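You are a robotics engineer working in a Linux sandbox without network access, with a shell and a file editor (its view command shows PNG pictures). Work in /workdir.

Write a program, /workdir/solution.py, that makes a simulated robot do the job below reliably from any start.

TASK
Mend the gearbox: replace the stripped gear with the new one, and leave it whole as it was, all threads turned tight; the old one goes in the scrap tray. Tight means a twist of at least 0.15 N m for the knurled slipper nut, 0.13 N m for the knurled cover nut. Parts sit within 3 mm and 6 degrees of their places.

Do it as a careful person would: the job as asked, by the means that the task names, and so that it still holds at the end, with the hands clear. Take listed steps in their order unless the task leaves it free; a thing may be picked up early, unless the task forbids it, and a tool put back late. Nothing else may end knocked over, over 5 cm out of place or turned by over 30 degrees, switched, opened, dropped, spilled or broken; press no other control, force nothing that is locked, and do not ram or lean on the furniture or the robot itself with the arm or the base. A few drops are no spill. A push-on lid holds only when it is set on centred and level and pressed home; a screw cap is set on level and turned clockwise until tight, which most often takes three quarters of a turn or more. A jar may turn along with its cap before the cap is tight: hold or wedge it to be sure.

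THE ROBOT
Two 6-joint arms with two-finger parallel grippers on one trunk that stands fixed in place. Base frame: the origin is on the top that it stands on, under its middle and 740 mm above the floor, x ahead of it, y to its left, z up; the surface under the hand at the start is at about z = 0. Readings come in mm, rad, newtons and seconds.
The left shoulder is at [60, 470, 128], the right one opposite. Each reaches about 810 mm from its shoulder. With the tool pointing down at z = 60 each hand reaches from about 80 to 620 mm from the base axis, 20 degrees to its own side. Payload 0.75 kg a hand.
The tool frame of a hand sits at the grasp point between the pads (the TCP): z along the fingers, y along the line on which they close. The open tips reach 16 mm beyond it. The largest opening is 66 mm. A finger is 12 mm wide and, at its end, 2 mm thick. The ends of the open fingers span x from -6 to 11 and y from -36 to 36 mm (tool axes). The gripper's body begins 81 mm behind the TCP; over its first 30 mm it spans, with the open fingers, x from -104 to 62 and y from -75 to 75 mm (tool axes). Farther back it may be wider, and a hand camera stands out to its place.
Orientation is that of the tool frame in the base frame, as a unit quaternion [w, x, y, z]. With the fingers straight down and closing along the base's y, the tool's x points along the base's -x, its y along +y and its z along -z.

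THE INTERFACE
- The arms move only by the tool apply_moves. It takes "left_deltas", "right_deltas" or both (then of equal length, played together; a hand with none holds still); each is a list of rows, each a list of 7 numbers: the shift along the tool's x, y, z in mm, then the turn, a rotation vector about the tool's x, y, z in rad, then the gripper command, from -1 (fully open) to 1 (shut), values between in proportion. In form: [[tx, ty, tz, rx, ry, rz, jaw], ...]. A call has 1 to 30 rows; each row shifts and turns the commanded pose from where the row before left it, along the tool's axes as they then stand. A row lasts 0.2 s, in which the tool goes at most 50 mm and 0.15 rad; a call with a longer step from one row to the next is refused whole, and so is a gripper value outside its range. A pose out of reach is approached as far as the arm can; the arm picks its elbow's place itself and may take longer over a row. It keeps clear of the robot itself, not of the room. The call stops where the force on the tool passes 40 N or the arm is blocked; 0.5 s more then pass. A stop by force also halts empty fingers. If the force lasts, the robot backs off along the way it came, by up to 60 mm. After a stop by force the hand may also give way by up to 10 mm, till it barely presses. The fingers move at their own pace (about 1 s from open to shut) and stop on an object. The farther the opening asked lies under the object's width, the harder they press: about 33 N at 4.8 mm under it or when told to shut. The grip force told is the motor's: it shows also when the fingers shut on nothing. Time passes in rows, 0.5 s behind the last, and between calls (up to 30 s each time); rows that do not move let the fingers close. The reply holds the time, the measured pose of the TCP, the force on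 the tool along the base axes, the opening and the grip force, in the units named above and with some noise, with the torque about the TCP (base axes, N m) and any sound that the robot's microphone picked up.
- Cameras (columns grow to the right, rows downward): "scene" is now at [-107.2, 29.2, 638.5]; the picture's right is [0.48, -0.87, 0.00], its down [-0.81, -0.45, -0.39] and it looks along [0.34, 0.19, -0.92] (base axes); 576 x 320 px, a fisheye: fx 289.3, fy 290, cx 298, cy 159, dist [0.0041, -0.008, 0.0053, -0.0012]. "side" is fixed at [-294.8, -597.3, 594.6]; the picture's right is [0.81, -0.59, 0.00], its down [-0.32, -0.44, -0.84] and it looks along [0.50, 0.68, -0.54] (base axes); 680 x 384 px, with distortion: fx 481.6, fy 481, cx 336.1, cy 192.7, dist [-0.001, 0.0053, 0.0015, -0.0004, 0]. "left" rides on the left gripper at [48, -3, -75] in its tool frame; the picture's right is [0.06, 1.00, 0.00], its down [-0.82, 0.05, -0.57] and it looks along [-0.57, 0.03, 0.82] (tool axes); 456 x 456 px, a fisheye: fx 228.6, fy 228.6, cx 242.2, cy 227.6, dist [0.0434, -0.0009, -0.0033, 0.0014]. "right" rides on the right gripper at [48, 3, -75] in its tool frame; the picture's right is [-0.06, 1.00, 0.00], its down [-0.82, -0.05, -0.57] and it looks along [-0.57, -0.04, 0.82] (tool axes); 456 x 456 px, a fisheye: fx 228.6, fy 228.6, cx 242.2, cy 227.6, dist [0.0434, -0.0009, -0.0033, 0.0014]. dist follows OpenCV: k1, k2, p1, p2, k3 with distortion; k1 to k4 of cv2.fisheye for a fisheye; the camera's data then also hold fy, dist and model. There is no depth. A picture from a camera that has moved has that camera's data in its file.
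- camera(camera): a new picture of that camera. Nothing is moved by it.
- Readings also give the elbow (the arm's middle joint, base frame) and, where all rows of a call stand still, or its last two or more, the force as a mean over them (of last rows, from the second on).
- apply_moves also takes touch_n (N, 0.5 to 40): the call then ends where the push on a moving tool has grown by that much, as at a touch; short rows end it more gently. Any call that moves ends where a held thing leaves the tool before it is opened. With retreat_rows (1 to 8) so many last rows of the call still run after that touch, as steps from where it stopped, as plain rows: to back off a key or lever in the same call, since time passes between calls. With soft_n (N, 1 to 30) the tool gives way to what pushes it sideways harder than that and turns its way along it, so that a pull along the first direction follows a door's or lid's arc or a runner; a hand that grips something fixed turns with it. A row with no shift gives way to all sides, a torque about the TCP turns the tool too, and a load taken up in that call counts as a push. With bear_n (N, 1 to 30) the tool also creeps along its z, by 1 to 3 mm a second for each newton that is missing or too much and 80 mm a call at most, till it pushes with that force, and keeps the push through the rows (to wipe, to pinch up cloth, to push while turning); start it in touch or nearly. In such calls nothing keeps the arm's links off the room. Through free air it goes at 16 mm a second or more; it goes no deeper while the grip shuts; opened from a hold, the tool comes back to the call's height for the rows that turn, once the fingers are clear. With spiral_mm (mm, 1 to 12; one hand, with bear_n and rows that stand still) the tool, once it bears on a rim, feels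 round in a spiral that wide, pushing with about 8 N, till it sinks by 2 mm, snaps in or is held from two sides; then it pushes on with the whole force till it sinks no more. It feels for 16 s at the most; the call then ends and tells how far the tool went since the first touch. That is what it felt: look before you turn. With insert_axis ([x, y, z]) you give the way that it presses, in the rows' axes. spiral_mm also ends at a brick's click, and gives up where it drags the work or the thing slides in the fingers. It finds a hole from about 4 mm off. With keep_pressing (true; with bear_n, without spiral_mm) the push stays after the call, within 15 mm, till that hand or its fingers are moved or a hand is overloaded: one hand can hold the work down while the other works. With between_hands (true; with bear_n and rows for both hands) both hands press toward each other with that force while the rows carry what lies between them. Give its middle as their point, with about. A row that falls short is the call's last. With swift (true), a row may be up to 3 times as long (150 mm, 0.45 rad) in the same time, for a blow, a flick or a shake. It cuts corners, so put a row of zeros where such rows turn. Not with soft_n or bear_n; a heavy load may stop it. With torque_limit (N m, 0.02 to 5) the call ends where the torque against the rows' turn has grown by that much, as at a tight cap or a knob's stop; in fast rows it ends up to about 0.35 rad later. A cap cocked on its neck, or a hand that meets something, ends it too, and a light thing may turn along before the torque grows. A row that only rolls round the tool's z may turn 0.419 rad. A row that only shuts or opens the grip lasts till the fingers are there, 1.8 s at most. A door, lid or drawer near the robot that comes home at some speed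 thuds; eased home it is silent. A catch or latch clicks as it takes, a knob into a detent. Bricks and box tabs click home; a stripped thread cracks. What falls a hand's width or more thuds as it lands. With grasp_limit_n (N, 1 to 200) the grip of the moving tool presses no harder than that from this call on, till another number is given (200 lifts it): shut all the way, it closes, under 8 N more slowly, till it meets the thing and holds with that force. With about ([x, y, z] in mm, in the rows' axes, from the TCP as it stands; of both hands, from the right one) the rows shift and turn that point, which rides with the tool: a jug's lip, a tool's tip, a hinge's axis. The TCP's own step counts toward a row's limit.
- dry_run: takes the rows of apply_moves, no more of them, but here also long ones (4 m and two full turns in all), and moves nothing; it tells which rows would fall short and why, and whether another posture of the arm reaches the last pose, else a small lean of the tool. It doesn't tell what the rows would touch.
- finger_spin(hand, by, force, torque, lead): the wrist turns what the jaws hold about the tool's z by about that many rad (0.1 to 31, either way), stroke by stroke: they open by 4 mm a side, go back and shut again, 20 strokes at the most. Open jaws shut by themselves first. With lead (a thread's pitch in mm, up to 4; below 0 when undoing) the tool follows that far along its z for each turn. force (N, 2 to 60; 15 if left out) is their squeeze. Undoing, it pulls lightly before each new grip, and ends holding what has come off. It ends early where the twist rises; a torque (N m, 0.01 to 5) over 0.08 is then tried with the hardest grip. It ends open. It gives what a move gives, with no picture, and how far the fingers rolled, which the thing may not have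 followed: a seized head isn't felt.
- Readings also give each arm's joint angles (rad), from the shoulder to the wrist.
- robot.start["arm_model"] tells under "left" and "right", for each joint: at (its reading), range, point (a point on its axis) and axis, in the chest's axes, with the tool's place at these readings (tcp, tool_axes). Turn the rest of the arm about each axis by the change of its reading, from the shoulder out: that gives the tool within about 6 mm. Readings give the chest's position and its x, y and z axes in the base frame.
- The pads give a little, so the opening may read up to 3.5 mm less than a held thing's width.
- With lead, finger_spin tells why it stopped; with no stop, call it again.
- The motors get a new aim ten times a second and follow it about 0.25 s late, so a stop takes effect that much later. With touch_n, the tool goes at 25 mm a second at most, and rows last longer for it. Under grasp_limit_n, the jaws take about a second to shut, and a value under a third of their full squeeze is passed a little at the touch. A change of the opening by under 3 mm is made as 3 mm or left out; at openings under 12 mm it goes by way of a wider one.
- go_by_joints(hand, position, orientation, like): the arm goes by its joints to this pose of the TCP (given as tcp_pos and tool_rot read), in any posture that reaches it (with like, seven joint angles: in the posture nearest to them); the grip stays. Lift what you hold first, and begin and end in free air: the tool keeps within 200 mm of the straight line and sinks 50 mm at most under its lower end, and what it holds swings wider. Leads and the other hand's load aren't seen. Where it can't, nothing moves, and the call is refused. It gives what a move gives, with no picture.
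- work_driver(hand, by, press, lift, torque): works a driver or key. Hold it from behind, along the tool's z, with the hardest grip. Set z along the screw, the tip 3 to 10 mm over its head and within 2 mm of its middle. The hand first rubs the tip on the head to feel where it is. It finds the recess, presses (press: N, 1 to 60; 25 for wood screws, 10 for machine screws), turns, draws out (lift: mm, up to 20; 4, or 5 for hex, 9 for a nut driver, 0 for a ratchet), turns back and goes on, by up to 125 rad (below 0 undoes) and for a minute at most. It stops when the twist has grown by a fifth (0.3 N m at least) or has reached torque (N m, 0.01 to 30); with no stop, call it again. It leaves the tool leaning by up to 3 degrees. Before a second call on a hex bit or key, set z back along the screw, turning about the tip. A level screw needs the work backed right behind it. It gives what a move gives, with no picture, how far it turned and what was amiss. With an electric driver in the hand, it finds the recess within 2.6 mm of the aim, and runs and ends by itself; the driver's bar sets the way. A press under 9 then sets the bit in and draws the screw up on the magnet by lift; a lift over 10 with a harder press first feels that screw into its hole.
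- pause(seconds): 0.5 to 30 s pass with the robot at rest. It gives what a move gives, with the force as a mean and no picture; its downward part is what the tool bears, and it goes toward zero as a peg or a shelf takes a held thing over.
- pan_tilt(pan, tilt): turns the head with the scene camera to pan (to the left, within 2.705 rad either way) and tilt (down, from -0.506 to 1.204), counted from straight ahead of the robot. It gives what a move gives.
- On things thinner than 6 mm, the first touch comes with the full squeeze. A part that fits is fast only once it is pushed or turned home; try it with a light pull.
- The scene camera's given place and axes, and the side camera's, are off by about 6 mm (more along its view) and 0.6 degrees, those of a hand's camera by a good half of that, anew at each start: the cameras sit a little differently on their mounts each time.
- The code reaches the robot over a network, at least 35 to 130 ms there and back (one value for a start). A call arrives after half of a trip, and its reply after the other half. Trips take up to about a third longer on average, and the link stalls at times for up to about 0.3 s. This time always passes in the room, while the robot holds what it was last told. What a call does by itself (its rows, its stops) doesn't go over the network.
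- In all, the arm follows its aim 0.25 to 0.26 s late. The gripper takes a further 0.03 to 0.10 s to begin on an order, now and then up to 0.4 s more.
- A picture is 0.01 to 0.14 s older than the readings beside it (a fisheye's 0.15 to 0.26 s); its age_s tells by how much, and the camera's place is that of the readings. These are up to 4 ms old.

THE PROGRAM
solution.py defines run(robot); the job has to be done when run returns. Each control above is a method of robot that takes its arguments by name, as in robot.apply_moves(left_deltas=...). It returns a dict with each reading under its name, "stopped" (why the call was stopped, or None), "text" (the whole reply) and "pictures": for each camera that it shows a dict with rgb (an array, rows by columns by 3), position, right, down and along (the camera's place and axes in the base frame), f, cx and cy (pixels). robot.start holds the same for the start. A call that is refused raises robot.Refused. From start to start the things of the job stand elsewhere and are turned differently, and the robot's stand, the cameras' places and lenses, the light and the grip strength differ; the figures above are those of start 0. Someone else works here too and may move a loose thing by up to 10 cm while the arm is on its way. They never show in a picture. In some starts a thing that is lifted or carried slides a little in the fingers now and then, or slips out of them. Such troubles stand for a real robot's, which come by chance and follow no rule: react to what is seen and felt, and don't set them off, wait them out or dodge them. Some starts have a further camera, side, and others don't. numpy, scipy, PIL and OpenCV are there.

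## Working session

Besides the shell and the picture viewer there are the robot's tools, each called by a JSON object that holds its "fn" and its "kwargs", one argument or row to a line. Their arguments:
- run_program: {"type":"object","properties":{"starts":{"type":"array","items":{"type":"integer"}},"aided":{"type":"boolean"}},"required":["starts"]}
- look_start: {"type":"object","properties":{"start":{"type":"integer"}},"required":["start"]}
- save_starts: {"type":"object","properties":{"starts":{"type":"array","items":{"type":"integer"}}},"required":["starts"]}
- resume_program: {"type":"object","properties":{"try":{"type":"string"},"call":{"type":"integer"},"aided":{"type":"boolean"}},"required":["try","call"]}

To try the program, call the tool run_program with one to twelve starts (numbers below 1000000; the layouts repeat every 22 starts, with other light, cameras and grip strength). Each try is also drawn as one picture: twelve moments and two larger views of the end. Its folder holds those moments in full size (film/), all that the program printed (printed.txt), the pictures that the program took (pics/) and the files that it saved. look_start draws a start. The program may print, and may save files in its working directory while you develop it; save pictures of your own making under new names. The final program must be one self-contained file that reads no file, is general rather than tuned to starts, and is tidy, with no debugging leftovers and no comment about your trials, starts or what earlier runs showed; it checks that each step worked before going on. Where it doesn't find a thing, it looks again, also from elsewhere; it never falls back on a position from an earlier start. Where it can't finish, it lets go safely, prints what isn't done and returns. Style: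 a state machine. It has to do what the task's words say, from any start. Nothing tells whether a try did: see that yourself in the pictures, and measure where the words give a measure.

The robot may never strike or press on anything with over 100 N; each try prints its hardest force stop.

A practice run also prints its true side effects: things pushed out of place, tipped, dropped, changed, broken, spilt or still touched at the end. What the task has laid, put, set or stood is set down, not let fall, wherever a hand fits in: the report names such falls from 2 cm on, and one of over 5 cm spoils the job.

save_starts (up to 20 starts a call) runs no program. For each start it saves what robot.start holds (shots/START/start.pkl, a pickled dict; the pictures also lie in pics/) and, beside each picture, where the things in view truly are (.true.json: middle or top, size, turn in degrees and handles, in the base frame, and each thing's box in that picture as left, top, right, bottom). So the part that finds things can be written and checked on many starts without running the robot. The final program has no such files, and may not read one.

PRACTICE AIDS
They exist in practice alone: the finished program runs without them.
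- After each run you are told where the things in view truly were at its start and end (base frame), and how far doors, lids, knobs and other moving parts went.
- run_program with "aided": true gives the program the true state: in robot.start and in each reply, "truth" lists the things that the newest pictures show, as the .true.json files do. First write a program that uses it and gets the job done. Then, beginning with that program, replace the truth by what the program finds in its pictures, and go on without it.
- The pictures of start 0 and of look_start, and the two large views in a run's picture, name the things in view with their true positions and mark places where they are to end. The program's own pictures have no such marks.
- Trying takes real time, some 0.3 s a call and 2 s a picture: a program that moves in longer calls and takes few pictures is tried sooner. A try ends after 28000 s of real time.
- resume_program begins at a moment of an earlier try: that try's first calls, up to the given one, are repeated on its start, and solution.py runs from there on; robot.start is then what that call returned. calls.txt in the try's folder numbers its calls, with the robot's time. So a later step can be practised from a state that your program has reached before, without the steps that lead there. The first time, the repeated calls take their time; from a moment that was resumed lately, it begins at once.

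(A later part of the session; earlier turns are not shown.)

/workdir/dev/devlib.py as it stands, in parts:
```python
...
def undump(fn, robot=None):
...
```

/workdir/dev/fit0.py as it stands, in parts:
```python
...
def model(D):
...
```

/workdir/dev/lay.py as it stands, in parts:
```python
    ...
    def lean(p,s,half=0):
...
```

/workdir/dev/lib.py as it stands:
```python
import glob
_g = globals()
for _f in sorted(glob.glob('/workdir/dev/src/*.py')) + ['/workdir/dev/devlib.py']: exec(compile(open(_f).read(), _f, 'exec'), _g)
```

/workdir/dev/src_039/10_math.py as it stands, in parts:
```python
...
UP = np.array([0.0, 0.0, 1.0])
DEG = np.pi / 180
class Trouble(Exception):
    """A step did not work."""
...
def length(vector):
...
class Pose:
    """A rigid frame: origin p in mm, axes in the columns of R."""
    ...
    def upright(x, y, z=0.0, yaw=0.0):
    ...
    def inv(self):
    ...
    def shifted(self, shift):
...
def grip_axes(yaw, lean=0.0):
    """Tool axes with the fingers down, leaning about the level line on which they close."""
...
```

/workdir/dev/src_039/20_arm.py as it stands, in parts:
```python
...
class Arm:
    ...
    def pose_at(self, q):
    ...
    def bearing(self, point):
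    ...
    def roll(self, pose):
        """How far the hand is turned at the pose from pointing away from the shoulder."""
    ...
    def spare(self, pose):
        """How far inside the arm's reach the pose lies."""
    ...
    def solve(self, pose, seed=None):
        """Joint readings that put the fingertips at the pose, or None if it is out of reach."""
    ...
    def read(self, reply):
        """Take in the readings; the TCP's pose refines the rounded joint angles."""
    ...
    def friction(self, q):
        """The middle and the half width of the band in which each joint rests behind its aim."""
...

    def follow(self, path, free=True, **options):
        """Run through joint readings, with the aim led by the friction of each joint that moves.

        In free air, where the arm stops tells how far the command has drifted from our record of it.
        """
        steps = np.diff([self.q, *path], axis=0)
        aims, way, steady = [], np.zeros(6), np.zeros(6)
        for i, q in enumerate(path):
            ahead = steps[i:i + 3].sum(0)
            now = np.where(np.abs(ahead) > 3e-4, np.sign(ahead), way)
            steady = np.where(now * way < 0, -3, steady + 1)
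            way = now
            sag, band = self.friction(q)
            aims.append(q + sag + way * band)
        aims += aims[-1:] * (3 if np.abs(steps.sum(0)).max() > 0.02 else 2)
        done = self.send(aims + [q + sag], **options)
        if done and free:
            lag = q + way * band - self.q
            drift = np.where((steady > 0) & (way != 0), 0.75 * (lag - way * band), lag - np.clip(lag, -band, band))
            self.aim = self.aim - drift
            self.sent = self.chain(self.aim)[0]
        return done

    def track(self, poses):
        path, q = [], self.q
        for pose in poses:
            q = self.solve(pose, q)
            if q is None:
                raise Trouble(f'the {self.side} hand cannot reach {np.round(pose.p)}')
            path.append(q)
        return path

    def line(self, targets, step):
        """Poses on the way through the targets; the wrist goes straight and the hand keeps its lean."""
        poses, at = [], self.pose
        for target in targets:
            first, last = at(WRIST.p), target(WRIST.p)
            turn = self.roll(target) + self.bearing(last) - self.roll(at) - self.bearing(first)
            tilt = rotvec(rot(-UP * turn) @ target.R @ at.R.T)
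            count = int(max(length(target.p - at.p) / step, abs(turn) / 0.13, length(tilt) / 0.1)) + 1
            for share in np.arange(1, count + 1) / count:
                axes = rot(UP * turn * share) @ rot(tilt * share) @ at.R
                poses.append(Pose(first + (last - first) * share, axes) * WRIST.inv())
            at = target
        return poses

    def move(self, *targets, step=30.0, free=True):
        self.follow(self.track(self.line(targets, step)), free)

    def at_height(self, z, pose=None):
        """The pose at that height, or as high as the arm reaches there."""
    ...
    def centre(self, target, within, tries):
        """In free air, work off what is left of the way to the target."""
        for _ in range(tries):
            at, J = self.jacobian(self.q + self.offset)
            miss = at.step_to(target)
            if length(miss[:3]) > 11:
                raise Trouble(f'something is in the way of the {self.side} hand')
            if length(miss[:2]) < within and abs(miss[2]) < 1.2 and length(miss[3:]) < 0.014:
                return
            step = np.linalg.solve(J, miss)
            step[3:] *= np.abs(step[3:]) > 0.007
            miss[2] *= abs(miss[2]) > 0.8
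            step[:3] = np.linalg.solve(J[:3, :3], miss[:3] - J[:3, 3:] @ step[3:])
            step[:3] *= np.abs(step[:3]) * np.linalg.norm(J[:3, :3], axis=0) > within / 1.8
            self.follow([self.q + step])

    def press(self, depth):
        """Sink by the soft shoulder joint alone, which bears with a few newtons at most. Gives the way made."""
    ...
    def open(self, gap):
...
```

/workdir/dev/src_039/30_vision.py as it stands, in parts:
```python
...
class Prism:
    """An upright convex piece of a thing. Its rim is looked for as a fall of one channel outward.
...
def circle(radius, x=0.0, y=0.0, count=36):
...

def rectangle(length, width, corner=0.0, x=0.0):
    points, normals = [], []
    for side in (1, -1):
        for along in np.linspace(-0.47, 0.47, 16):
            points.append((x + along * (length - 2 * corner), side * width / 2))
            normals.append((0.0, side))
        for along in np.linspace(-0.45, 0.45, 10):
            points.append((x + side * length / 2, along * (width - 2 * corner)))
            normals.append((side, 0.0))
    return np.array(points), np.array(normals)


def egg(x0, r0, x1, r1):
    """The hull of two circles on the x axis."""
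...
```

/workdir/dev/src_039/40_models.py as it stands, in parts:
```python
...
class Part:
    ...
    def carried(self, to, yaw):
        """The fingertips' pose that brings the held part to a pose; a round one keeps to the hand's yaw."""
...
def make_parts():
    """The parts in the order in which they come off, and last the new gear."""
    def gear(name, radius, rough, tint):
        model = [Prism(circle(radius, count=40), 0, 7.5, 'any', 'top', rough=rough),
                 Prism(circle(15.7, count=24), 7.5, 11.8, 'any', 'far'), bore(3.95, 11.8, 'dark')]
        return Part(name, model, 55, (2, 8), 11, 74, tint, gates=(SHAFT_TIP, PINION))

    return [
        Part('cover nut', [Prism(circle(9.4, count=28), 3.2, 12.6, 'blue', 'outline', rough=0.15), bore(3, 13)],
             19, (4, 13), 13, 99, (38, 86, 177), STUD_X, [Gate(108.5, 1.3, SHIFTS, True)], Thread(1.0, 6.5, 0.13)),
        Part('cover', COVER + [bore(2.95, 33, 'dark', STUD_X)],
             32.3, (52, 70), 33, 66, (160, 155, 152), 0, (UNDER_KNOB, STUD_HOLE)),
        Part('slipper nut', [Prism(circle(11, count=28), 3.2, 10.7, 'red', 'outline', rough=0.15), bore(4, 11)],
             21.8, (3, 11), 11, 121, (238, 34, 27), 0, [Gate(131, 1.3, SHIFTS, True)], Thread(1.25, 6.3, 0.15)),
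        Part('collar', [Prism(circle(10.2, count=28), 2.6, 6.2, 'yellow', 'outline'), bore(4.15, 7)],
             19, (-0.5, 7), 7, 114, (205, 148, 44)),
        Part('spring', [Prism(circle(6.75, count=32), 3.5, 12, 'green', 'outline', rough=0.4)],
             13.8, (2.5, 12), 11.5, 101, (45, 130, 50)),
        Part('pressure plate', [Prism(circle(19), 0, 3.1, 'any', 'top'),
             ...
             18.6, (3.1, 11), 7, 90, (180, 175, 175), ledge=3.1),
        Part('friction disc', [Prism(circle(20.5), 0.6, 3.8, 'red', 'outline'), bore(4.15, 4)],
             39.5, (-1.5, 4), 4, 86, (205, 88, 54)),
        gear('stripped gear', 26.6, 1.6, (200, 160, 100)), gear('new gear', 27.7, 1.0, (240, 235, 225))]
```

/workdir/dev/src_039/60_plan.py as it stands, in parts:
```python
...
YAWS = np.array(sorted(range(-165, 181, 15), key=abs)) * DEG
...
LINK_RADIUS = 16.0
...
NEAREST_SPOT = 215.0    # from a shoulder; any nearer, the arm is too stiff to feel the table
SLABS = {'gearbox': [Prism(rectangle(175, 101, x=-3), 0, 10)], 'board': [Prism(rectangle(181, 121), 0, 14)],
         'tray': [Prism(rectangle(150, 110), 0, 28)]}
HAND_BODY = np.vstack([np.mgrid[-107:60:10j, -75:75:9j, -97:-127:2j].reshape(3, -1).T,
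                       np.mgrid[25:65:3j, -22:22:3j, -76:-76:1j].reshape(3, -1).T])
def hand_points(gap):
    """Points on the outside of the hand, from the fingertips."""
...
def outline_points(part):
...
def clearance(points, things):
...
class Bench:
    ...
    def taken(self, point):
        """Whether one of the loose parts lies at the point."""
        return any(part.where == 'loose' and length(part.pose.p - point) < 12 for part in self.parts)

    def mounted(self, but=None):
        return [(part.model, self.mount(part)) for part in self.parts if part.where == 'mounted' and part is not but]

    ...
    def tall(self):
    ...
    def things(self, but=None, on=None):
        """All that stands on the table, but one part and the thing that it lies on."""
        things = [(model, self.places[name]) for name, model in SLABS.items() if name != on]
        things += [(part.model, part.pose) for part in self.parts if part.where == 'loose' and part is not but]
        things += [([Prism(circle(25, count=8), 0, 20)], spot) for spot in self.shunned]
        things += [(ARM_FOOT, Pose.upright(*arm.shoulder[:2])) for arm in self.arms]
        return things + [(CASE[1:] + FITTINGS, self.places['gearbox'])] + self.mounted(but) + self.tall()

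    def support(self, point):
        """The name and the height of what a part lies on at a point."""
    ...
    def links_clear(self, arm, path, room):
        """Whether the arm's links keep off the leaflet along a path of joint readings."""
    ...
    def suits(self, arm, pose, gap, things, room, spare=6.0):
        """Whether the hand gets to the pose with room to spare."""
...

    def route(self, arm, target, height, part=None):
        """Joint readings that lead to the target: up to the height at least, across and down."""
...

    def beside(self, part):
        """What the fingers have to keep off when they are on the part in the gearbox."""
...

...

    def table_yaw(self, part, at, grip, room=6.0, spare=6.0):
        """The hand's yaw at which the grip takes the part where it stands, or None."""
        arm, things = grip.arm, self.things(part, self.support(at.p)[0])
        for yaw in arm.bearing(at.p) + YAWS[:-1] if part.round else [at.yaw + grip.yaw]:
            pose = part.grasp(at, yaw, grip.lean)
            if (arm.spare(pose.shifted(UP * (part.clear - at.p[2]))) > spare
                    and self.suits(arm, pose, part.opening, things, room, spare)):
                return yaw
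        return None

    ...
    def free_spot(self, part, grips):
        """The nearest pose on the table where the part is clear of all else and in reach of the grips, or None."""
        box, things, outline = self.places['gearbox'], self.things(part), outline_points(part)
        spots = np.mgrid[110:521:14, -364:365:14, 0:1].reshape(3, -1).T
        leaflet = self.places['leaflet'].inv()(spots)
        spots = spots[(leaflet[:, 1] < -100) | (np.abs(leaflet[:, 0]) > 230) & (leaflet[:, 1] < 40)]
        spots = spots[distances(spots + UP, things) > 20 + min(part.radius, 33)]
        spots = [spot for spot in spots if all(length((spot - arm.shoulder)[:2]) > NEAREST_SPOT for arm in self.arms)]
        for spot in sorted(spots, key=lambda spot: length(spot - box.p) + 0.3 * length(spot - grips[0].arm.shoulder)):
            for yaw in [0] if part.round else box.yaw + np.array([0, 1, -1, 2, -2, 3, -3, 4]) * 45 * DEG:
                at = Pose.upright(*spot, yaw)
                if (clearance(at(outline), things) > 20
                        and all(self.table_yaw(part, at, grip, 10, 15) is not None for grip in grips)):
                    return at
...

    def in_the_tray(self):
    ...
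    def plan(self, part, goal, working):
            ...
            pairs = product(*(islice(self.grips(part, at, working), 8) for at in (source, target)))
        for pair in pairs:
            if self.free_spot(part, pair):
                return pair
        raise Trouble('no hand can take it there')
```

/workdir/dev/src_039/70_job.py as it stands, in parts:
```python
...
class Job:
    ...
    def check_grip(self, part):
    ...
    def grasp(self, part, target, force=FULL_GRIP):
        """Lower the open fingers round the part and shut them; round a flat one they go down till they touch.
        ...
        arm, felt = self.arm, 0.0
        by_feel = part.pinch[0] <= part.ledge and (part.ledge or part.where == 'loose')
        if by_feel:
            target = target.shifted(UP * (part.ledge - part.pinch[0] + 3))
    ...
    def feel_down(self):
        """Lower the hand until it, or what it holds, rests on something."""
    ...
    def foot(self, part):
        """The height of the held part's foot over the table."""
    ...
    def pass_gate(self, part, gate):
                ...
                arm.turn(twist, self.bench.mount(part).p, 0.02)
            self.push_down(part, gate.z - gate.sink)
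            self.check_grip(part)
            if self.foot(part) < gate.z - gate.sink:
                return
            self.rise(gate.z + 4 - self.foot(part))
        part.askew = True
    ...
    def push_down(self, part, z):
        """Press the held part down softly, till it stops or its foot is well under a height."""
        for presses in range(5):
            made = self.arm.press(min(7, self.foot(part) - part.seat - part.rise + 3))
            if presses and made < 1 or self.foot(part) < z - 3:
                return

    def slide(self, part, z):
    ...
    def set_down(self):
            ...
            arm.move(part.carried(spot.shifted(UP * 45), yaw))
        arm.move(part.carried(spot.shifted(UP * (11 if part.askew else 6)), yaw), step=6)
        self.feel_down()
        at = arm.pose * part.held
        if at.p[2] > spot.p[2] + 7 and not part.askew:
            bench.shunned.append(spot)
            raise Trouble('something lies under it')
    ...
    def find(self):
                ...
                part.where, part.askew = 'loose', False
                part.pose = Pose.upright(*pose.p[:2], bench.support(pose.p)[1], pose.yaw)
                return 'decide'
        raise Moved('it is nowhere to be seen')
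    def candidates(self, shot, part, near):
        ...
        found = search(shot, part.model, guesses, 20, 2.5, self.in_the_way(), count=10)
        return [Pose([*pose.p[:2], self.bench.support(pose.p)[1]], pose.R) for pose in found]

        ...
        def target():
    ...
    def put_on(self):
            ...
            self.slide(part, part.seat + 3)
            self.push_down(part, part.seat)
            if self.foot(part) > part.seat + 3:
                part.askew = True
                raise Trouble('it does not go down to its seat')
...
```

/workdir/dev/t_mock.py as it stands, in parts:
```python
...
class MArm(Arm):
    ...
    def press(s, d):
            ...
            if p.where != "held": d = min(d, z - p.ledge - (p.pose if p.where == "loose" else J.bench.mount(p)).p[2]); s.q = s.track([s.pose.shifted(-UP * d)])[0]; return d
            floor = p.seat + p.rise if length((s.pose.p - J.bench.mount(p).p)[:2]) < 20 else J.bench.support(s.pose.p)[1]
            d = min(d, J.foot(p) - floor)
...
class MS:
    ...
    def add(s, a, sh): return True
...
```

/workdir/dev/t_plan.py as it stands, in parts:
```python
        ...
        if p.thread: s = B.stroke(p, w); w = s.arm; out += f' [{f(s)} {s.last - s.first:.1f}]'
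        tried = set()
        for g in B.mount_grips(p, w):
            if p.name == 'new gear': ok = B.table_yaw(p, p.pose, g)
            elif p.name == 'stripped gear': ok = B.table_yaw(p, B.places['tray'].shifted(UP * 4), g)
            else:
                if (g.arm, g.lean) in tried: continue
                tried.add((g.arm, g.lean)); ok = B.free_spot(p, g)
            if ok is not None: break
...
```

View /tmp/s.png

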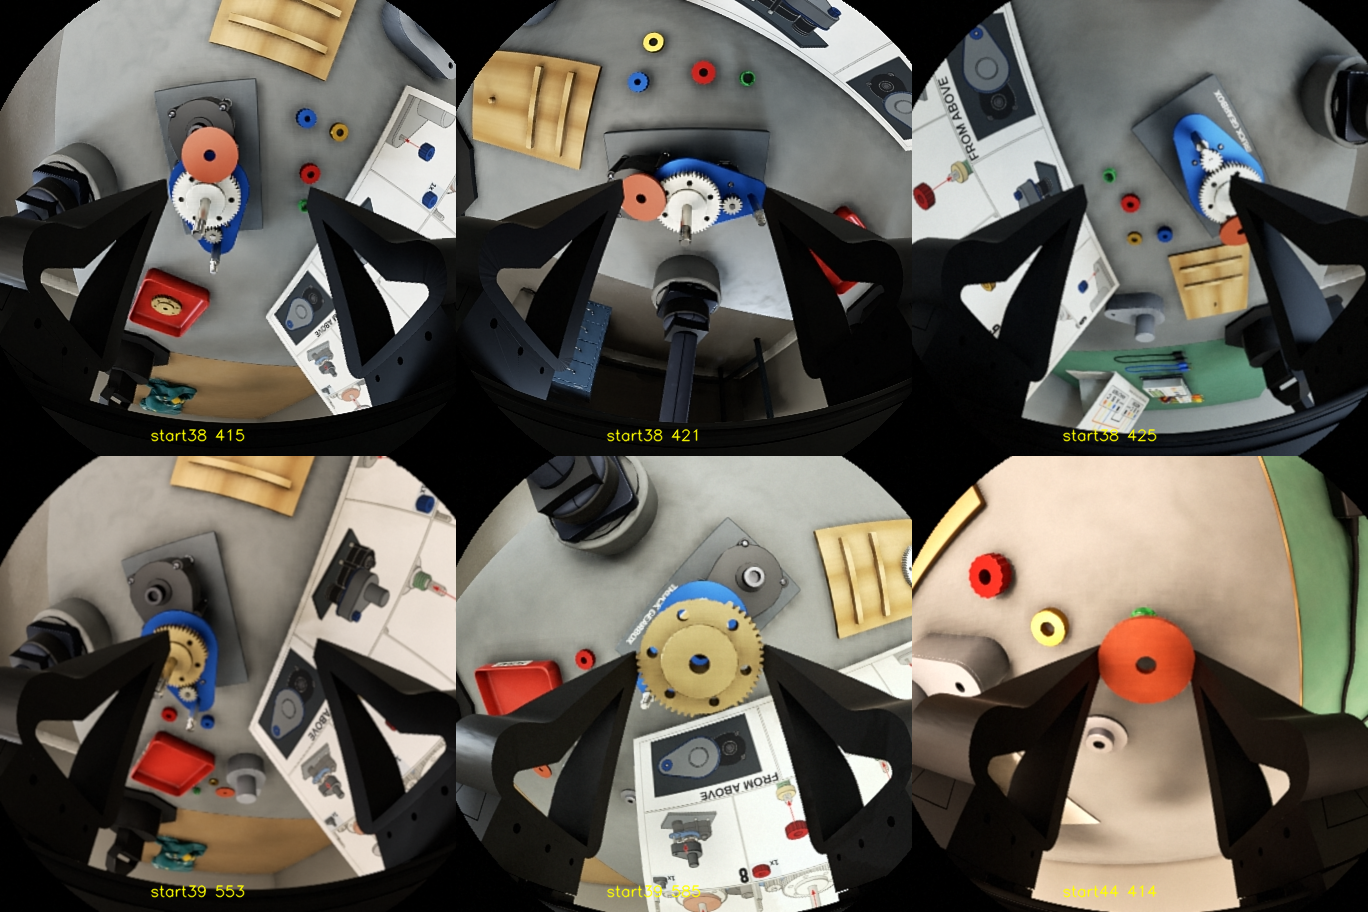

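```bash
cd /workdir/dev; cat > /tmp/e1.py <<'E'
import re
def sub(fn, a, b, n=1):
    s = open('/workdir/dev/src/' + fn).read(); assert s.count(a) >= 1, (fn, a); assert n == 0 or s.count(a) == n, (fn, a, s.count(a))
    open('/workdir/dev/src/' + fn, 'w').write(s.replace(a, b))
E
cat > /tmp/e2.py <<'E'
exec(open('/tmp/e1.py').read())
A, M, P, J = '20_arm.py', '40_models.py', '60_plan.py', '70_job.py'
sub(A, '''    def follow(self, path, free=True, **options):
        """Run through joint readings, with the aim led by the friction of each joint that moves.''', '''    def follow(self, path, free=True, lead=1.0, **options):
        """Run through joint readings, with the aim led by (a share of) the friction of each joint that moves.''')
sub(A, '''            sag, band = self.friction(q)
            aims.append''', '''            sag, band = self.friction(q)
            band = band * lead
            aims.append''')
sub(A, 'self.follow([self.q + step])', 'self.follow([self.q + step], lead=0.75)')
sub(A, '''    def move(self, *targets''', '''    def swing(self, first, pose):
        """Joint readings that go evenly from the first ones to a pose."""
        last = self.solve(pose)
        if last is None:
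            raise Trouble(f'the {self.side} hand cannot reach {np.round(pose.p)}')
        return list(np.linspace(first, last, int(np.abs(last - first).max() / 0.08) + 2)[1:])

    def move(self, *targets''')
sub(A, '''    def track(self, poses):
        path, q = [], self.q
''', '''    def track(self, poses, first=None):
        path, q = [], self.q if first is None else first
''')
sub(A, '''    def line(self, targets, step):
        """Poses on the way through the targets; the wrist goes straight and the hand keeps its lean."""
        poses, at = [], self.pose
''', '''    def line(self, targets, step, start=None):
        """Poses on the way through the targets; the wrist goes straight and the hand keeps its lean."""
        poses, at = [], start or self.pose
''')
s = open('/workdir/dev/src/' + P).read()
old = s[s.index('    def route(self'):s.index('    def beside(self')]
sub(P, old, '''    def ways(self, arm, target, height):
        """Paths of joint readings to the target: up to the height at least, across and down. The plainest first."""
        for manner, z in product(('line', 'joints'), (height, 200, 250, 295)):
            z = max(z, height)
            up, over = arm.at_height(max(z, arm.pose.p[2] - 60)), arm.at_height(max(z, target.p[2]), target)
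            between = (up.p + over.p) / 2 - 60 * self.places['leaflet'].R[:, 1]
            for detour in [], [Pose(between, grip_axes(arm.bearing(between) + arm.roll(target)))]:
                with suppress(Trouble):
                    if manner == 'line':
                        yield arm.track(arm.line([up, *detour, over, target], 30))
                        continue
                    path = arm.track(arm.line([up], 30))
                    lifted = len(path)
                    for pose in *detour, over:
                        path += arm.swing(path[-1], pose)
                    if min(arm.pose_at(q).p[2] for q in path[lifted:]) > min(up.p[2], over.p[2], height) - 3:
                        yield path + arm.track(arm.line([target], 30, over), path[-1])

    def route(self, arm, target, height, part=None):
        """The plainest way to the target that keeps the arm, and the part in its hand, off the tall things."""
        points = hand_points(arm.gap)
        if part is not None:
            points = np.vstack([points, part.held(outline_points(part))])
        for path in self.ways(arm, target, height):
            if (clearance(np.vstack([arm.pose_at(q)(points) for q in path]), self.tall()) > 8
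                    and self.links_clear(arm, path, LINK_RADIUS + 2)):
                return path
        raise Trouble(f'the {arm.side} hand has no free way to {np.round(target.p)}')

''')
sub(P, '''        things += [([Prism(circle(25, count=8), 0, 20)], spot) for spot in self.shunned]
''', '')
sub(P, '''        things = [(model, self.places[name]) for name, model in SLABS.items() if name != on]
''', '''        things = [(model, self.places[name]) for name, model in SLABS.items() if name != on]
        things += [(TRAY_WALLS, self.places['tray'])]
''')
sub(P, '''HAND_BODY =''', '''TRAY_WALLS = ([Prism(rectangle(3, 110, x=x), 0, 28) for x in (-73.5, 73.5)]
              + [Prism((points + (0, y), normals), 0, 28) for points, normals in [rectangle(150, 3)] for y in (-53.5, 53.5)])
HAND_BODY =''')
sub(P, '''        for yaw in arm.bearing(at.p) + YAWS[:-1] if part.round else [at.yaw + grip.yaw]:
            pose = part.grasp(at, yaw, grip.lean)
            if (arm.spare(pose.shifted(UP * (part.clear - at.p[2]))) > spare
                    and self.suits(arm, pose, part.opening, things, room, spare)):
''', '''        yaws = arm.bearing(at.p) + YAWS[:-1] if part.round else [at.yaw + grip.yaw]
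        for room, yaw in product(rooms, yaws):
            pose = part.grasp(at, yaw, grip.lean)
            if (arm.spare(pose.shifted(UP * (part.clear - at.p[2]))) > spare
                    and self.suits(arm, pose, part.opening, things, room, spare)):
''')
sub(P, 'def table_yaw(self, part, at, grip, room=6.0, spare=6.0):', 'def table_yaw(self, part, at, grip, rooms=(14, 6, 2), spare=6.0):')
sub(P, '''        """The hand's yaw at which the grip takes the part where it stands, or None."""''', '''        """The hand's yaw at which the grip takes the part where it stands, with the most room; or None."""''')
sub(P, 'self.table_yaw(part, at, grip, 10, 15)', 'self.table_yaw(part, at, grip, [10], 15)')
sub(P, '''        """The nearest pose on the table where the part is clear of all else and in reach of the grips, or None."""
        box, things, outline = self.places['gearbox'], self.things(part), outline_points(part)
''', '''        """The nearest pose on the table where the part is clear of all else and in reach of the grips, or None.

        The thin disc goes on the pressure plate's hub if it can: there the fingers get well down over its rim.
        """
        plate, disc = self.parts[5:7]
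        if part is disc and plate.where == 'loose':
            hub = plate.pose.shifted(UP * plate.model[1].top)
            if all(self.table_yaw(part, hub, grip, [6]) is not None for grip in grips) and not self.shuns(hub.p):
                return hub
        box, things, outline = self.places['gearbox'], self.things(part), outline_points(part)
''')
sub(P, '''        spots = [spot for spot in spots if all(length((spot - arm.shoulder)[:2]) > NEAREST_SPOT for arm in self.arms)]
''', '''        spots = [spot for spot in spots if not self.shuns(spot)
                 and all(length((spot - arm.shoulder)[:2]) > NEAREST_SPOT for arm in self.arms)]
''')
sub(P, '''    def mounted(self, but=None):''', '''    def shuns(self, point):
        return any(length(spot.p - point) < 65 for spot in self.shunned)

    def mounted(self, but=None):''')
sub(P, 'length(part.pose.p - point) < 12', 'length(part.pose.p - point) < 10')
sub(M, '55, (2, 8), 11', '55, (-3.5, 7.5), 11')
sub(M, '39.5, (-1.5, 4)', '39.5, (-3.5, 4)')
sub(J, '''        by_feel = part.pinch[0] <= part.ledge and (part.ledge or part.where == 'loose')
''', '''        lies_flat = part.where == 'loose' and part.pose.p[2] < self.bench.support(part.pose.p)[1] + 5
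        by_feel = part.pinch[0] <= part.ledge and (part.ledge or lies_flat)
''')
sub(J, '''            self.push_down(part, gate.z - gate.sink)
            self.check_grip(part)
            if self.foot(part) < gate.z - gate.sink:
                return
''', '''            through = self.push_down(part, gate.z - gate.sink)
            self.check_grip(part)
            if through:
                return
''')
sub(J, '''        """Press the held part down softly, till it stops or its foot is well under a height."""
        for presses in range(5):
            made = self.arm.press(min(7, self.foot(part) - part.seat - part.rise + 3))
            if presses and made < 1 or self.foot(part) < z - 3:
                return
''', '''        """Press the held part down softly till it stops, or is well under a height. Tells whether it got under."""
        lowest = np.inf
        for presses in range(5):
            made = self.arm.press(min(7, self.foot(part) - part.seat - part.rise + 3))
            lowest = min(lowest, self.foot(part))
            if presses and made < 1 or lowest < z - 6:
                break
        return lowest < z
''')
sub(J, '''            self.push_down(part, part.seat)
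            if self.foot(part) > part.seat + 3:
''', '''            if not self.push_down(part, part.seat + 3):
''')
sub(J, '''        arm.move(part.carried(spot.shifted(UP * (11 if part.askew else 6)), yaw), step=6)
        self.feel_down()
        at = arm.pose * part.held
        if at.p[2] > spot.p[2] + 7 and not part.askew:
''', '''        jutting = max(0, part.held.inv().p[2] * -1)
        arm.move(part.carried(spot.shifted(UP * (jutting + (11 if part.askew else 6))), yaw), step=6)
        self.feel_down()
        at = arm.pose * part.held
        if at.p[2] > spot.p[2] + jutting + 7 and not part.askew:
''')
sub(J, 'jutting = max(0, part.held.inv().p[2] * -1)', 'jutting = max(0, -part.held.inv().p[2])     # of the fingertips, below its foot')
sub(J, '''                part.pose = Pose.upright(*pose.p[:2], bench.support(pose.p)[1], pose.yaw)
''', '''                part.pose = Pose.upright(*pose.p, pose.yaw)
''')
sub(J, '''        return [Pose([*pose.p[:2], self.bench.support(pose.p)[1]], pose.R) for pose in found]''', '''        return [part.pose] + [Pose([*pose.p[:2], self.bench.support(pose.p)[1]], pose.R) for pose in found]''')
E
python /tmp/e2.py; grep -n "push_down" -A8 src/70_job.py | sed -n 1,60p; grep -n "press" ../runs/039_start55/log.txt | sed -n '/foot/p' | tail -60 | cut -c1-100
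```

```text
238:            through = self.push_down(part, gate.z - gate.sink)
239-            self.check_grip(part)
240-            if through:
241-                return
242-            self.rise(gate.z + 4 - self.foot(part))
243-        part.askew = True
244-        raise Trouble('it does not go on')
245-
246:    def push_down(self, part, z):
247-        """Press the held part down softly till it stops, or is well under a height. Tells whether it got under."""
248-        lowest = np.inf
249-        for presses in range(5):
250-            made = self.arm.press(min(7, self.foot(part) - part.seat - part.rise + 3))
251-            lowest = min(lowest, self.foot(part))
252-            if presses and made < 1 or lowest < z - 6:
253-                break
254-        return lowest < z
--
470:            if not self.push_down(part, part.seat + 3):
471-                part.askew = True
472-                raise Trouble('it does not go down to its seat')
473-        part.where = 'mounted'
474-        if part.thread:
475-            return 'screw_on'
476-        arm.open(part.opening)
477-        self.rise(part.pinch[1] + 10)
478-        shot = arm.look()
200: 435     press 5.0 -> 4.5 foot 1.9 off [7.9 -147.4] [0.5, 1.0, 1.0]
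201: 436     press 5.0 -> 1.0 foot 0.9 off [8.3 -147.1] [-4.7, -5.4, 2.4]
213: 455     press 5.0 -> 4.1 foot 6.0 off [34.6 204.7] [-1.1, 1.4, -1.6]
214: 456     press 5.0 -> 2.3 foot 3.7 off [33.6 204.3] [-1.3, 1.3, -0.7]
215: 457     press 5.0 -> -0.0 foot 3.7 off [33.6 204.3] [-3.2, 2.4, 0.8]
231: 481     press 7.0 -> 5.2 foot 129.6 off [0.1 0.1] [4.9, 8.9, 2.4]
232: 482     press 7.0 -> 6.4 foot 123.2 off [0.3 0.3] [4.4, 7.2, 1.9]
233: 487     press 7.0 -> 2.5 foot 86.2 off [0.1 0.4] [-6.4, -9.1, -3.8]
234: 488     press 7.0 -> 6.2 foot 80.0 off [0.3 0.5] [7.4, 10.7, 2.3]
235: 489     press 7.0 -> 1.0 foot 79.0 off [0.3 0.6] [-6.3, -10.7, -3.2]
236: 490     press 7.0 -> 2.3 foot 76.7 off [0.2 0.5] [-7.0, -10.5, -3.1]
237: 491     press 5.7 -> 0.4 foot 76.3 off [0.2 0.5] [-7.9, -10.6, -3.8]
238: 492     press 5.3 -> -0.3 foot 76.6 off [0.2 0.5] [-7.7, -10.8, -4.3]
257: 515     press 7.0 -> 2.7 foot 130.5 off [0.8 -0.2] [-2.1, -1.9, 1.0]
258: 516     press 7.0 -> 4.2 foot 126.3 off [0.7 -0.0] [-7.2, -8.8, -4.1]
259: 517     press 7.0 -> 3.6 foot 122.7 off [0.9 -0.2] [1.9, 3.8, 1.1]
260: 521     press 5.7 -> 3.0 foot 85.7 off [0.7 0.0] [-4.0, -4.2, -2.3]
261: 522     press 2.7 -> -0.1 foot 85.8 off [0.6 0.1] [-0.4, -1.2, -0.7]
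281: 549     press 7.0 -> 3.0 foot 133.9 off [1.1 -0.3] [4.2, 5.6, 2.0]
282: 550     press 7.0 -> 4.5 foot 129.5 off [1.3 0.2] [4.6, 7.9, 2.7]
283: 551     press 7.0 -> 2.7 foot 126.7 off [0.9 0.2] [-2.8, -4.0, -1.7]
284: 552     press 7.0 -> 1.5 foot 125.2 off [0.8 0.4] [2.2, 2.0, 1.6]
285: 553     press 7.0 -> 3.1 foot 122.0 off [0.9 0.6] [1.9, 3.0, 1.0]
286: 557     press 7.0 -> 1.3 foot 93.0 off [0.4 0.3] [0.9, -1.0, 0.1]
287: 558     press 6.0 -> 3.0 foot 90.0 off [0.8 0.5] [2.1, 1.3, 1.0]
288: 559     press 3.0 -> 0.3 foot 89.7 off [0.9 0.5] [5.2, 6.0, 1.7]
305: 579     press 7.0 -> 4.1 foot 130.7 off [-0.0 -0.4] [3.8, 5.2, 1.8]
306: 580     press 7.0 -> 4.5 foot 126.2 off [0.4 -0.1] [5.0, 8.0, 2.2]
307: 581     press 7.0 -> 4.2 foot 121.9 off [0.9 -0.4] [5.2, 9.0, 2.9]
308: 584     press 7.0 -> 3.2 foot 102.4 off [0.5 -0.8] [5.9, 8.0, 2.3]
309: 585     press 4.4 -> 0.3 foot 102.1 off [0.5 -0.7] [5.3, 8.1, 2.6]
335: 615     press 7.0 -> 5.3 foot 127.8 off [-0.4 -0.5] [-3.6, -4.5, -2.0]
336: 616     press 7.0 -> 4.9 foot 122.9 off [0.0 -0.1] [3.3, 4.9, 3.1]
337: 618     press 5.9 -> 1.5 foot 115.5 off [-0.9 -0.3] [-6.7, -9.3, -4.9]
338: 619     press 4.5 -> -2.9 foot 118.4 off [-0.4 -0.2] [-8.3, -11.6, -3.5]
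343: 625     press 5.0 -> 5.7 foot 6.5 off [-35.1 -121.2] [2.5, 1.9, -0.2]
344: 626     press 5.0 -> 6.1 foot 0.5 off [-36.2 -122.7] [-0.2, -0.7, -1.7]
345: 627     press 5.0 -> 0.5 foot -0.1 off [-35.3 -122.0] [-2.4, -3.6, 4.3]
363: 648     press 7.0 -> 8.1 foot 126.5 off [-0.0 0.4] [-4.4, -5.8, -3.0]
364: 649     press 7.0 -> 5.7 foot 120.7 off [-0.0 0.6] [4.6, 6.5, 3.6]
365: 651     press 6.6 -> 1.7 foot 115.8 off [-0.4 0.6] [-8.0, -12.0, -3.3]
366: 652     press 4.8 -> -1.2 foot 117.1 off [-0.2 0.4] [-8.7, -12.7, -3.9]
371: 658     press 5.0 -> 5.3 foot 6.1 off [-33.7 -119.6] [-0.7, -0.5, -1.3]
372: 659     press 5.0 -> 5.8 foot 0.3 off [-34.2 -119.4] [4.2, 3.6, 0.1]
373: 660     press 5.0 -> 0.5 foot -0.2 off [-33.7 -118.9] [-1.2, -1.9, 4.0]
391: 686     press 7.0 -> 6.3 foot 130.9 off [0.2 0.9] [6.4, 8.0, 3.7]
392: 687     press 7.0 -> 5.2 foot 125.7 off [0.5 0.8] [4.9, 6.2, 4.2]
393: 688     press 7.0 -> 5.0 foot 120.7 off [0.5 0.8] [4.4, 5.1, 2.6]
394: 690     press 6.1 -> 1.3 foot 115.9 off [0.3 0.7] [-8.3, -11.9, -2.6]
395: 691     press 4.9 -> -0.8 foot 116.6 off [0.1 0.7] [-9.4, -13.5, -4.3]
412: 715     press 7.0 -> 5.8 foot 128.0 off [0.3 0.4] [-9.0, 16.0, -6.7]
413: 716     press 2.2 -> 0.2 foot 127.8 off [0.3 0.2] [6.6, -10.8, 6.6]
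500: 926     press 7.0 -> 6.9 foot 97.9 off [0.4 0.1] [1.1, -2.6, 0.4]
501: 927     press 7.0 -> 6.4 foot 91.6 off [0.8 -0.2] [2.2, -4.2, 0.8]
502: 932     press 7.0 -> 8.2 foot 78.0 off [-1.6 1.2] [-4.6, 6.1, -3.2]
503: 933     press 7.0 -> 6.2 foot 71.7 off [-1.5 2.2] [-0.9, 2.0, -1.1]
504: 935     press 5.5 -> 2.4 foot 66.1 off [-1.2 2.0] [1.0, 0.3, 1.4]
505: 936     press 3.1 -> 0.0 foot 66.1 off [-1.0 1.7] [-2.4, 4.7, -0.5]
522: 954     press 7.0 -> 5.1 foot 105.5 off [-0.1 -0.5] [7.5, -11.1, 6.9]
523: 955     press 3.0 -> -0.1 foot 105.6 off [-0.3 -0.4] [-11.8, 14.2, -5.7]
```

```bash
cd /workdir/dev; sed -i 's/lowest < z - 6:/lowest < z - 3:/' src/70_job.py; python - <<'E'
s=open('/workdir/dev/t_mock.py').read()
s=s.replace("else J.bench.support(s.pose.p)[1]","else 11.2 if p.name[0] == 'f' and length((s.pose.p - J.parts[5].pose.p)[:2]) < 9 else J.bench.support(s.pose.p)[1]")
open('/workdir/dev/t_mock.py','w').write(s)
E
export OMP_NUM_THREADS=1; (python t_mock.py 0 1 2 3 4 5 6 7 8 9 10 > /tmp/m1.txt 2>&1 &) ; python t_mock.py 11 12 13 14 15 16 17 18 19 20 21 > /tmp/m2.txt 2>&1; sleep 20; cat /tmp/m1.txt /tmp/m2.txt | cut -c1-330; cat > /tmp/q.py <<'E'
exec(open('lib.py').read())
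J = undump('/workdir/runs/039_start35/ck/0672_set_down.pkl'); b, arm, part = J.bench, J.arm, J.part
spot = b.in_the_tray(); yaw = b.table_yaw(part, spot, part.grip); target = part.carried(spot.shifted(UP * 130), yaw); print(yaw / DEG, arm.pose.yaw / DEG, arm.roll(arm.pose), arm.roll(target))
yaw = b.table_yaw(part, spot, part.grip, [6]); target = part.carried(spot.shifted(UP * 130), yaw); print(yaw / DEG, arm.roll(target))
path = b.route(arm, target, 155, part); print(np.array([[*arm.pose_at(q).p, arm.pose_at(q).tilt / DEG] for q in path[::3]]))
E
python /tmp/q.py
```

```text
0 (194,-112) l3/90(236,266)(208,154) l-3/-30(236,336) l-3/-30(292,294) l-3/-30(292,350) l-3/-30(292,350) r9/60(100,-227) l-3/-30 l-3/-30 l-3/-30 l-3/-30 l-3/-30 l3/181[2.5] l3/90 r6/144[2.0] | 1451s 179pics near 15 cpu 10
1 (236,-84) l0/90(264,238)(222,308) l0/0(278,308) l0/0(250,350) l0/0(334,322) l0/0(334,322) r3/45(180,-191) l0/0 l0/0 l0/0 l0/0 l0/0 l0/185[5.4] l0/90 r0/331[5.4] | 1153s 140pics near 20 cpu 8
2 (236,-84) r3/90(362,-182)(152,126) l-3/-30(222,126) l-3/-30(180,154) l-3/-30(264,-28) l-3/-30(264,-28) r-3/-60(221,-237) l-3/-30 l-3/-30 l-3/-30 l-3/-30 l-3/-30 l3/200[2.5] r3/90 r9/153[1.6] | 1552s 188pics near 20 cpu 8
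3 (194,-112) l0/90(236,238)(222,168) l0/15(222,308) l0/15(264,294) l0/15(320,280) l0/15(320,280) r3/60(135,-229) l0/15 l0/15 l0/15 l0/15 l0/15 l0/181[5.4] l0/90 r3/148[2.2] | 1315s 160pics near 9 cpu 8
4 (264,-140) r0/90(306,-196)(292,-70) r0/-60(292,-28) r0/-60(292,-280) r0/-60(250,-364) r0/-60(250,-364) r0/-60(193,-251) l-6/-30 r0/-60 r0/-60 r0/-60 r0/-60 r0/343[5.4] r0/90 r3/184[2.6] | 1261s 155pics near 16 cpu 9
5 (320,-168) r-3/-90(516,-238)(404,-196) r0/0(446,-182) r0/0(348,-196) r0/0(292,-364) r0/0(292,-364) l-24/-165(362,215) r0/0 r0/0 r0/0 r0/0 r0/0 r0/91[5.4] r-3/-90 r-3/28[3.0] | 1227s 151pics near 15 cpu 9
6 (278,154) l3/90(362,364)(222,-28) l0/0(278,-0) l0/0(278,210) l0/0(278,56) l0/0(278,56) r9/60(199,-212) l0/0 l0/0 l0/0 l0/0 l0/0 l0/203[5.4] l3/90 l9/169[1.2] | 1583s 189pics near 16 cpu 24
7 (390,70) r-6/-75(348,-196)(418,-182) r-6/0(460,-168) r-6/0(502,-140) r-6/0(488,-210) r-6/-15(488,-210) l24/-15(354,211) r-6/-15 r-6/-15 r-6/0 r-6/0 r-6/0 r-6/4[2.0] r-6/-75 l-12/-116[2.0] | 1589s 187pics near 41 cpu 9
8 (236,-112) r9/90(278,-168)(264,-238) r6/90(306,-238) r6/90(236,-70) r6/90(236,-308) l-6/-45(194,140) r-9/-60(161,-203) l-6/-45 l-6/-45 r6/90 r6/90 r6/90 r12/152[2.0] r9/90 r9/124[1.1] | 1935s 218pics near 15 cpu 11
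9 (194,-70) r12/90(222,-196)(180,140) l-9/-45(222,126) l-9/-45(138,154) l-9/-45(236,0) l-9/-45(236,-0) r-15/-60(109,-202) l-9/-45 l-9/-45 l-9/-45 l-9/-45 l-9/-45 l15/185[1.9] r12/90 r19/111[0.8] | 2247s 246pics near 14 cpu 8
10 (166,-154) r0/90(236,-154)(152,-196) r0/30(138,-252) r0/30(292,-336) r0/30(334,-364) r0/30(334,-364) r0/30(216,-298) l0/15 r0/30 r0/30 r0/30 r0/30 r0/289[5.4] r0/90 r0/284[5.4] | 1132s 140pics near 17 cpu 9
11 (320,112) l-19/-105(264,154)(488,84) l-12/-120(334,210) r-12/0(362,-126) r-12/0(460,-70) r-12/0(460,-70) l9/30(420,199) r-12/0 r-12/0 r-12/0 r-12/0 l-12/-120 l-15/-71[2.0] l-19/-105 l0/32[5.4] | 1418s 163pics near 28 cpu 9
12 (250,-266) r0/-90(278,-322)(348,-322) r0/60(348,-364) r0/60(236,-182) r0/60(404,-322) r0/60(404,-322) r0/60(158,-236) l0/15 r0/60 r0/60 r0/60 r0/60 r0/325[5.4] r0/-90 r0/324[5.4] | 1160s 140pics near 10 cpu 10
13 (362,-154) r-12/-90(516,-210)(334,-112) r-3/-45(320,-70) r-6/-45(390,-182) r-6/-45(320,-182) r-3/-45(306,-336) l29/-15(436,178) r-3/-45 r-3/-45 r-6/-45 r-6/-45 r-3/-45 r-6/12[2.8] r-12/-90 r-9/-35[1.0] | 1757s 214pics near 17 cpu 9
14 (180,-84) l0/-90(264,336)(222,154) l0/0(264,154) l0/0(250,196) l6/0(376,364) l6/0(376,364) r3/30(201,-241) l0/0 l6/0 l6/0 l0/0 l0/0 l0/137[5.4] l0/-90 r0/283[5.4] | 1168s 140pics near 9 cpu 81
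15 (208,-98) l0/90(250,224)(222,294) l0/30(278,294) l0/30(320,266) l0/30(250,336) l0/30(250,336) r6/60(181,-259) l0/30 l0/30 l0/30 l0/30 l0/30 l0/179[5.4] l0/90 r6/148[2.1] | 1327s 162pics near 13 cpu 8
16 (194,-84) l3/90(250,126)(278,14) l3/60(278,196) l3/60(278,238) l3/60(292,294) l3/60(292,294) r9/45(141,-206) l3/60 l3/60 l3/60 l3/60 l3/60 l3/147[2.3] l3/90 r0/298[5.4] | 1302s 159pics near 20 cpu 8
17 (166,-98) r12/45(278,-182)(222,126) r12/45(208,-98) r12/45(222,-252) r12/45(362,-168) r12/45(362,-168) r12/45(141,-224) l9/60 r12/45 r12/45 r12/45 r12/45 l12/135[2.0] r12/45 r6/118[2.3] | 1604s 182pics near 12 cpu 72
18 (222,-126) l3/90(250,98)(292,168) l3/45(278,224) l3/45(278,266) l3/45(292,336) l3/45(292,336) r6/45(165,-236) l3/45 l3/45 l3/45 l3/45 l3/45 l6/141[2.3] l3/90 r0/290[5.4] | 1319s 159pics near 15 cpu 6
19 (222,-98) r0/90(278,-224)(180,-126) r0/-45(264,-84) r0/-45(222,-140) r0/-45(278,-28) r0/-45(278,-28) r0/-45(145,-249) l0/15 l0/15 l-3/0 r0/-45 r0/-45 r0/352[5.4] r0/90 r9/177[2.3] | 1361s 159pics near 19 cpu 6
20 (208,-126) l6/90(236,98)(250,168) l6/45(236,224) l6/45(292,14) l6/45(236,280) l6/45(236,280) r6/30(135,-202) l6/45 l6/45 l6/45 l6/45 l6/45 l9/131[2.2] l6/90 r0/281[5.4] | 1349s 159pics near 15 cpu 5
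21 (278,-126) r0/90(278,-210)(236,-266) r0/15(236,-308) r0/15(278,-294) r0/15(362,-280) r0/15(362,-280) r0/15(156,-211) l0/0 r0/15 r0/15 r0/15 r0/15 r0/279[5.4] r0/90 r0/274[5.4] | 1150s 140pics near 16 cpu 6
22.004606042042937 103.37756203863573 2.7025315740530145 0.8756521693522101
22.004606042042937 0.8756521693522101
[[421.73 -56.37 155.    28.64]
 [417.31 -11.41 155.    28.74]
 [415.07  49.08 155.    28.84]
 [420.73 123.16 155.    28.93]
 [431.23 178.21 138.45  29.  ]]
```

```bash
cd /workdir/dev; cat > /tmp/e2.py <<'E'
exec(open('/tmp/e1.py').read())
P = '60_plan.py'
sub(P, '''        for pair in pairs:
            if self.free_spot(part, pair):
                return pair
''', '''        tried = set()
        for pair in pairs:
            kind = tuple((grip.arm, grip.lean, part.round or grip.yaw) for grip in pair)
            if kind not in tried and self.free_spot(part, pair):
                return pair
            tried.add(kind)
''')
sub(P, '''TRAY_WALLS = ([Prism(rectangle(3, 110, x=x), 0, 28) for x in (-73.5, 73.5)]
              + [Prism((points + (0, y), normals), 0, 28) for points, normals in [rectangle(150, 3)] for y in (-53.5, 53.5)])
''', '''TRAY_WALLS = ([Prism(rectangle(3, 110, x=x), 0, 28) for x in (-73.5, 73.5)]
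              + [Prism(rectangle(150, 3, y=y), 0, 28) for y in (-53.5, 53.5)])
''')
V = '30_vision.py'
sub(V, 'def rectangle(length, width, corner=0.0, x=0.0):', 'def rectangle(length, width, corner=0.0, x=0.0, y=0.0):')
sub(V, "points.append((x + along * (length - 2 * corner), side * width / 2))", "points.append((along * (length - 2 * corner), side * width / 2))")
sub(V, "points.append((x + side * length / 2, along * (width - 2 * corner)))", "points.append((side * length / 2, along * (width - 2 * corner)))")
sub(V, "    return np.array(points), np.array(normals)\n\n\ndef egg", "    return np.add(points, (x, y)), np.array(normals)\n\n\ndef egg")
E
python /tmp/e2.py; cat > /tmp/q.py <<'E'
exec(open('lib.py').read())
J = undump('/workdir/runs/039_start35/ck/0672_set_down.pkl'); b, arm, part = J.bench, J.arm, J.part
spot = b.in_the_tray()
for yaw in range(-100, 120, 15):
    target = part.carried(spot.shifted(UP * 130), yaw * DEG)
    if arm.solve(target) is None: print(yaw, '-'); continue
    try: path = b.route(arm, target, 155, part); P = np.array([[*arm.pose_at(q).p, arm.pose_at(q).tilt / DEG] for q in path]); print(yaw, round(arm.roll(target), 2), len(path), P.min(0), P.max(0))
    except Trouble as e: print(yaw, e)
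E
python /tmp/q.py; OMP_NUM_THREADS=1 python t_mock.py 14 17 | cut -c250-
```

```text
-100 -0.91 30 [299.44 -57.62 138.45  28.64] [432.55 181.16 155.    29.  ]
-85 the left hand has no free way to [432. 181. 138.]
-70 -
-55 -
-40 -
-25 -
-10 -
5 0.62 16 [405.09 -56.37 138.45  28.64] [431.03 178.64 155.    29.  ]
20 0.85 14 [414.05 -56.37 138.45  28.64] [431.2  178.26 155.    29.  ]
35 1.08 12 [420.33 -56.37 138.45  28.64] [431.47 177.92 155.    29.  ]
50 1.32 10 [421.73 -56.37 138.45  28.64] [431.81 177.67 155.    29.  ]
65 1.57 10 [421.73 -56.37 138.45  28.64] [432.21 177.52 155.    29.  ]
80 1.84 10 [421.73 -56.37 138.45  28.64] [432.63 177.47 155.    29.  ]
95 2.13 10 [421.73 -56.37 138.45  28.64] [433.05 177.54 155.    29.  ]
110 2.44 10 [421.73 -56.37 138.45  28.64] [433.44 177.71 155.    29.  ]
```

```bash
cd /workdir/dev; cat > /tmp/q.py <<'E'
exec(open('lib.py').read())
J = undump('/workdir/runs/039_start35/ck/0672_set_down.pkl'); b, arm, part = J.bench, J.arm, J.part
spot = b.in_the_tray(); target = part.carried(spot.shifted(UP * 130), -85 * DEG); print(arm.q, arm.solve(target))
for z in (155, 200, 250, 295):
    up, over = arm.at_height(z), arm.at_height(z, target); print(z, up.p, over.p, arm.solve(over))
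    try:
        path = arm.track(arm.line([up], 30)); path += arm.swing(path[-1], over)
        print(np.array([arm.pose_at(q).p[2] for q in path]).round())
    except Trouble as e: print(e)
E
python /tmp/q.py
```

```text
[0.9  0.73 0.76 0.22 1.19 2.7 ] [ 0.8   0.77  0.71 -0.34  2.03 -0.74]
155 [421.73 -56.37 155.  ] [432.13 180.67 155.  ] [ 0.8   0.78  0.64 -0.36  2.09 -0.76]
[155. 153. 150. 148. 146. 144. 142. 141. 139. 137. 136. 135. 133. 132. 131. 130. 130. 129. 128. 128. 128. 128. 128. 128. 128. 128. 129. 129. 130. 131. 132. 133. 134. 135. 136. 138. 139. 141. 143.
 145. 147. 149. 151. 153. 155.]
200 [421.73 -56.37 188.  ] [432.13 180.67 170.  ] [ 0.8   0.81  0.55 -0.37  2.16 -0.79]
[168. 188. 185. 183. 180. 178. 175. 173. 171. 169. 167. 165. 163. 162. 160. 159. 158. 156. 155. 155. 154. 153. 152. 152. 152. 151. 151. 151. 151. 152. 152. 152. 153. 153. 154. 155. 156. 157. 158.
 159. 161. 162. 163. 165. 167. 168. 170.]
250 [421.73 -56.37 188.  ] [432.13 180.67 170.  ] [ 0.8   0.81  0.55 -0.37  2.16 -0.79]
[168. 188. 185. 183. 180. 178. 175. 173. 171. 169. 167. 165. 163. 162. 160. 159. 158. 156. 155. 155. 154. 153. 152. 152. 152. 151. 151. 151. 151. 152. 152. 152. 153. 153. 154. 155. 156. 157. 158.
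 159. 161. 162. 163. 165. 167. 168. 170.]
295 [421.73 -56.37 187.  ] [432.13 180.67 169.  ] [ 0.8   0.8   0.55 -0.37  2.15 -0.79]
[167. 187. 184. 182. 179. 177. 174. 172. 170. 168. 166. 164. 162. 161. 159. 158. 157. 155. 154. 153. 153. 152. 151. 151. 151. 150. 150. 150. 150. 150. 151. 151. 152. 152. 153. 154. 155. 156. 157.
 158. 160. 161. 162. 164. 166. 167. 169.]
```

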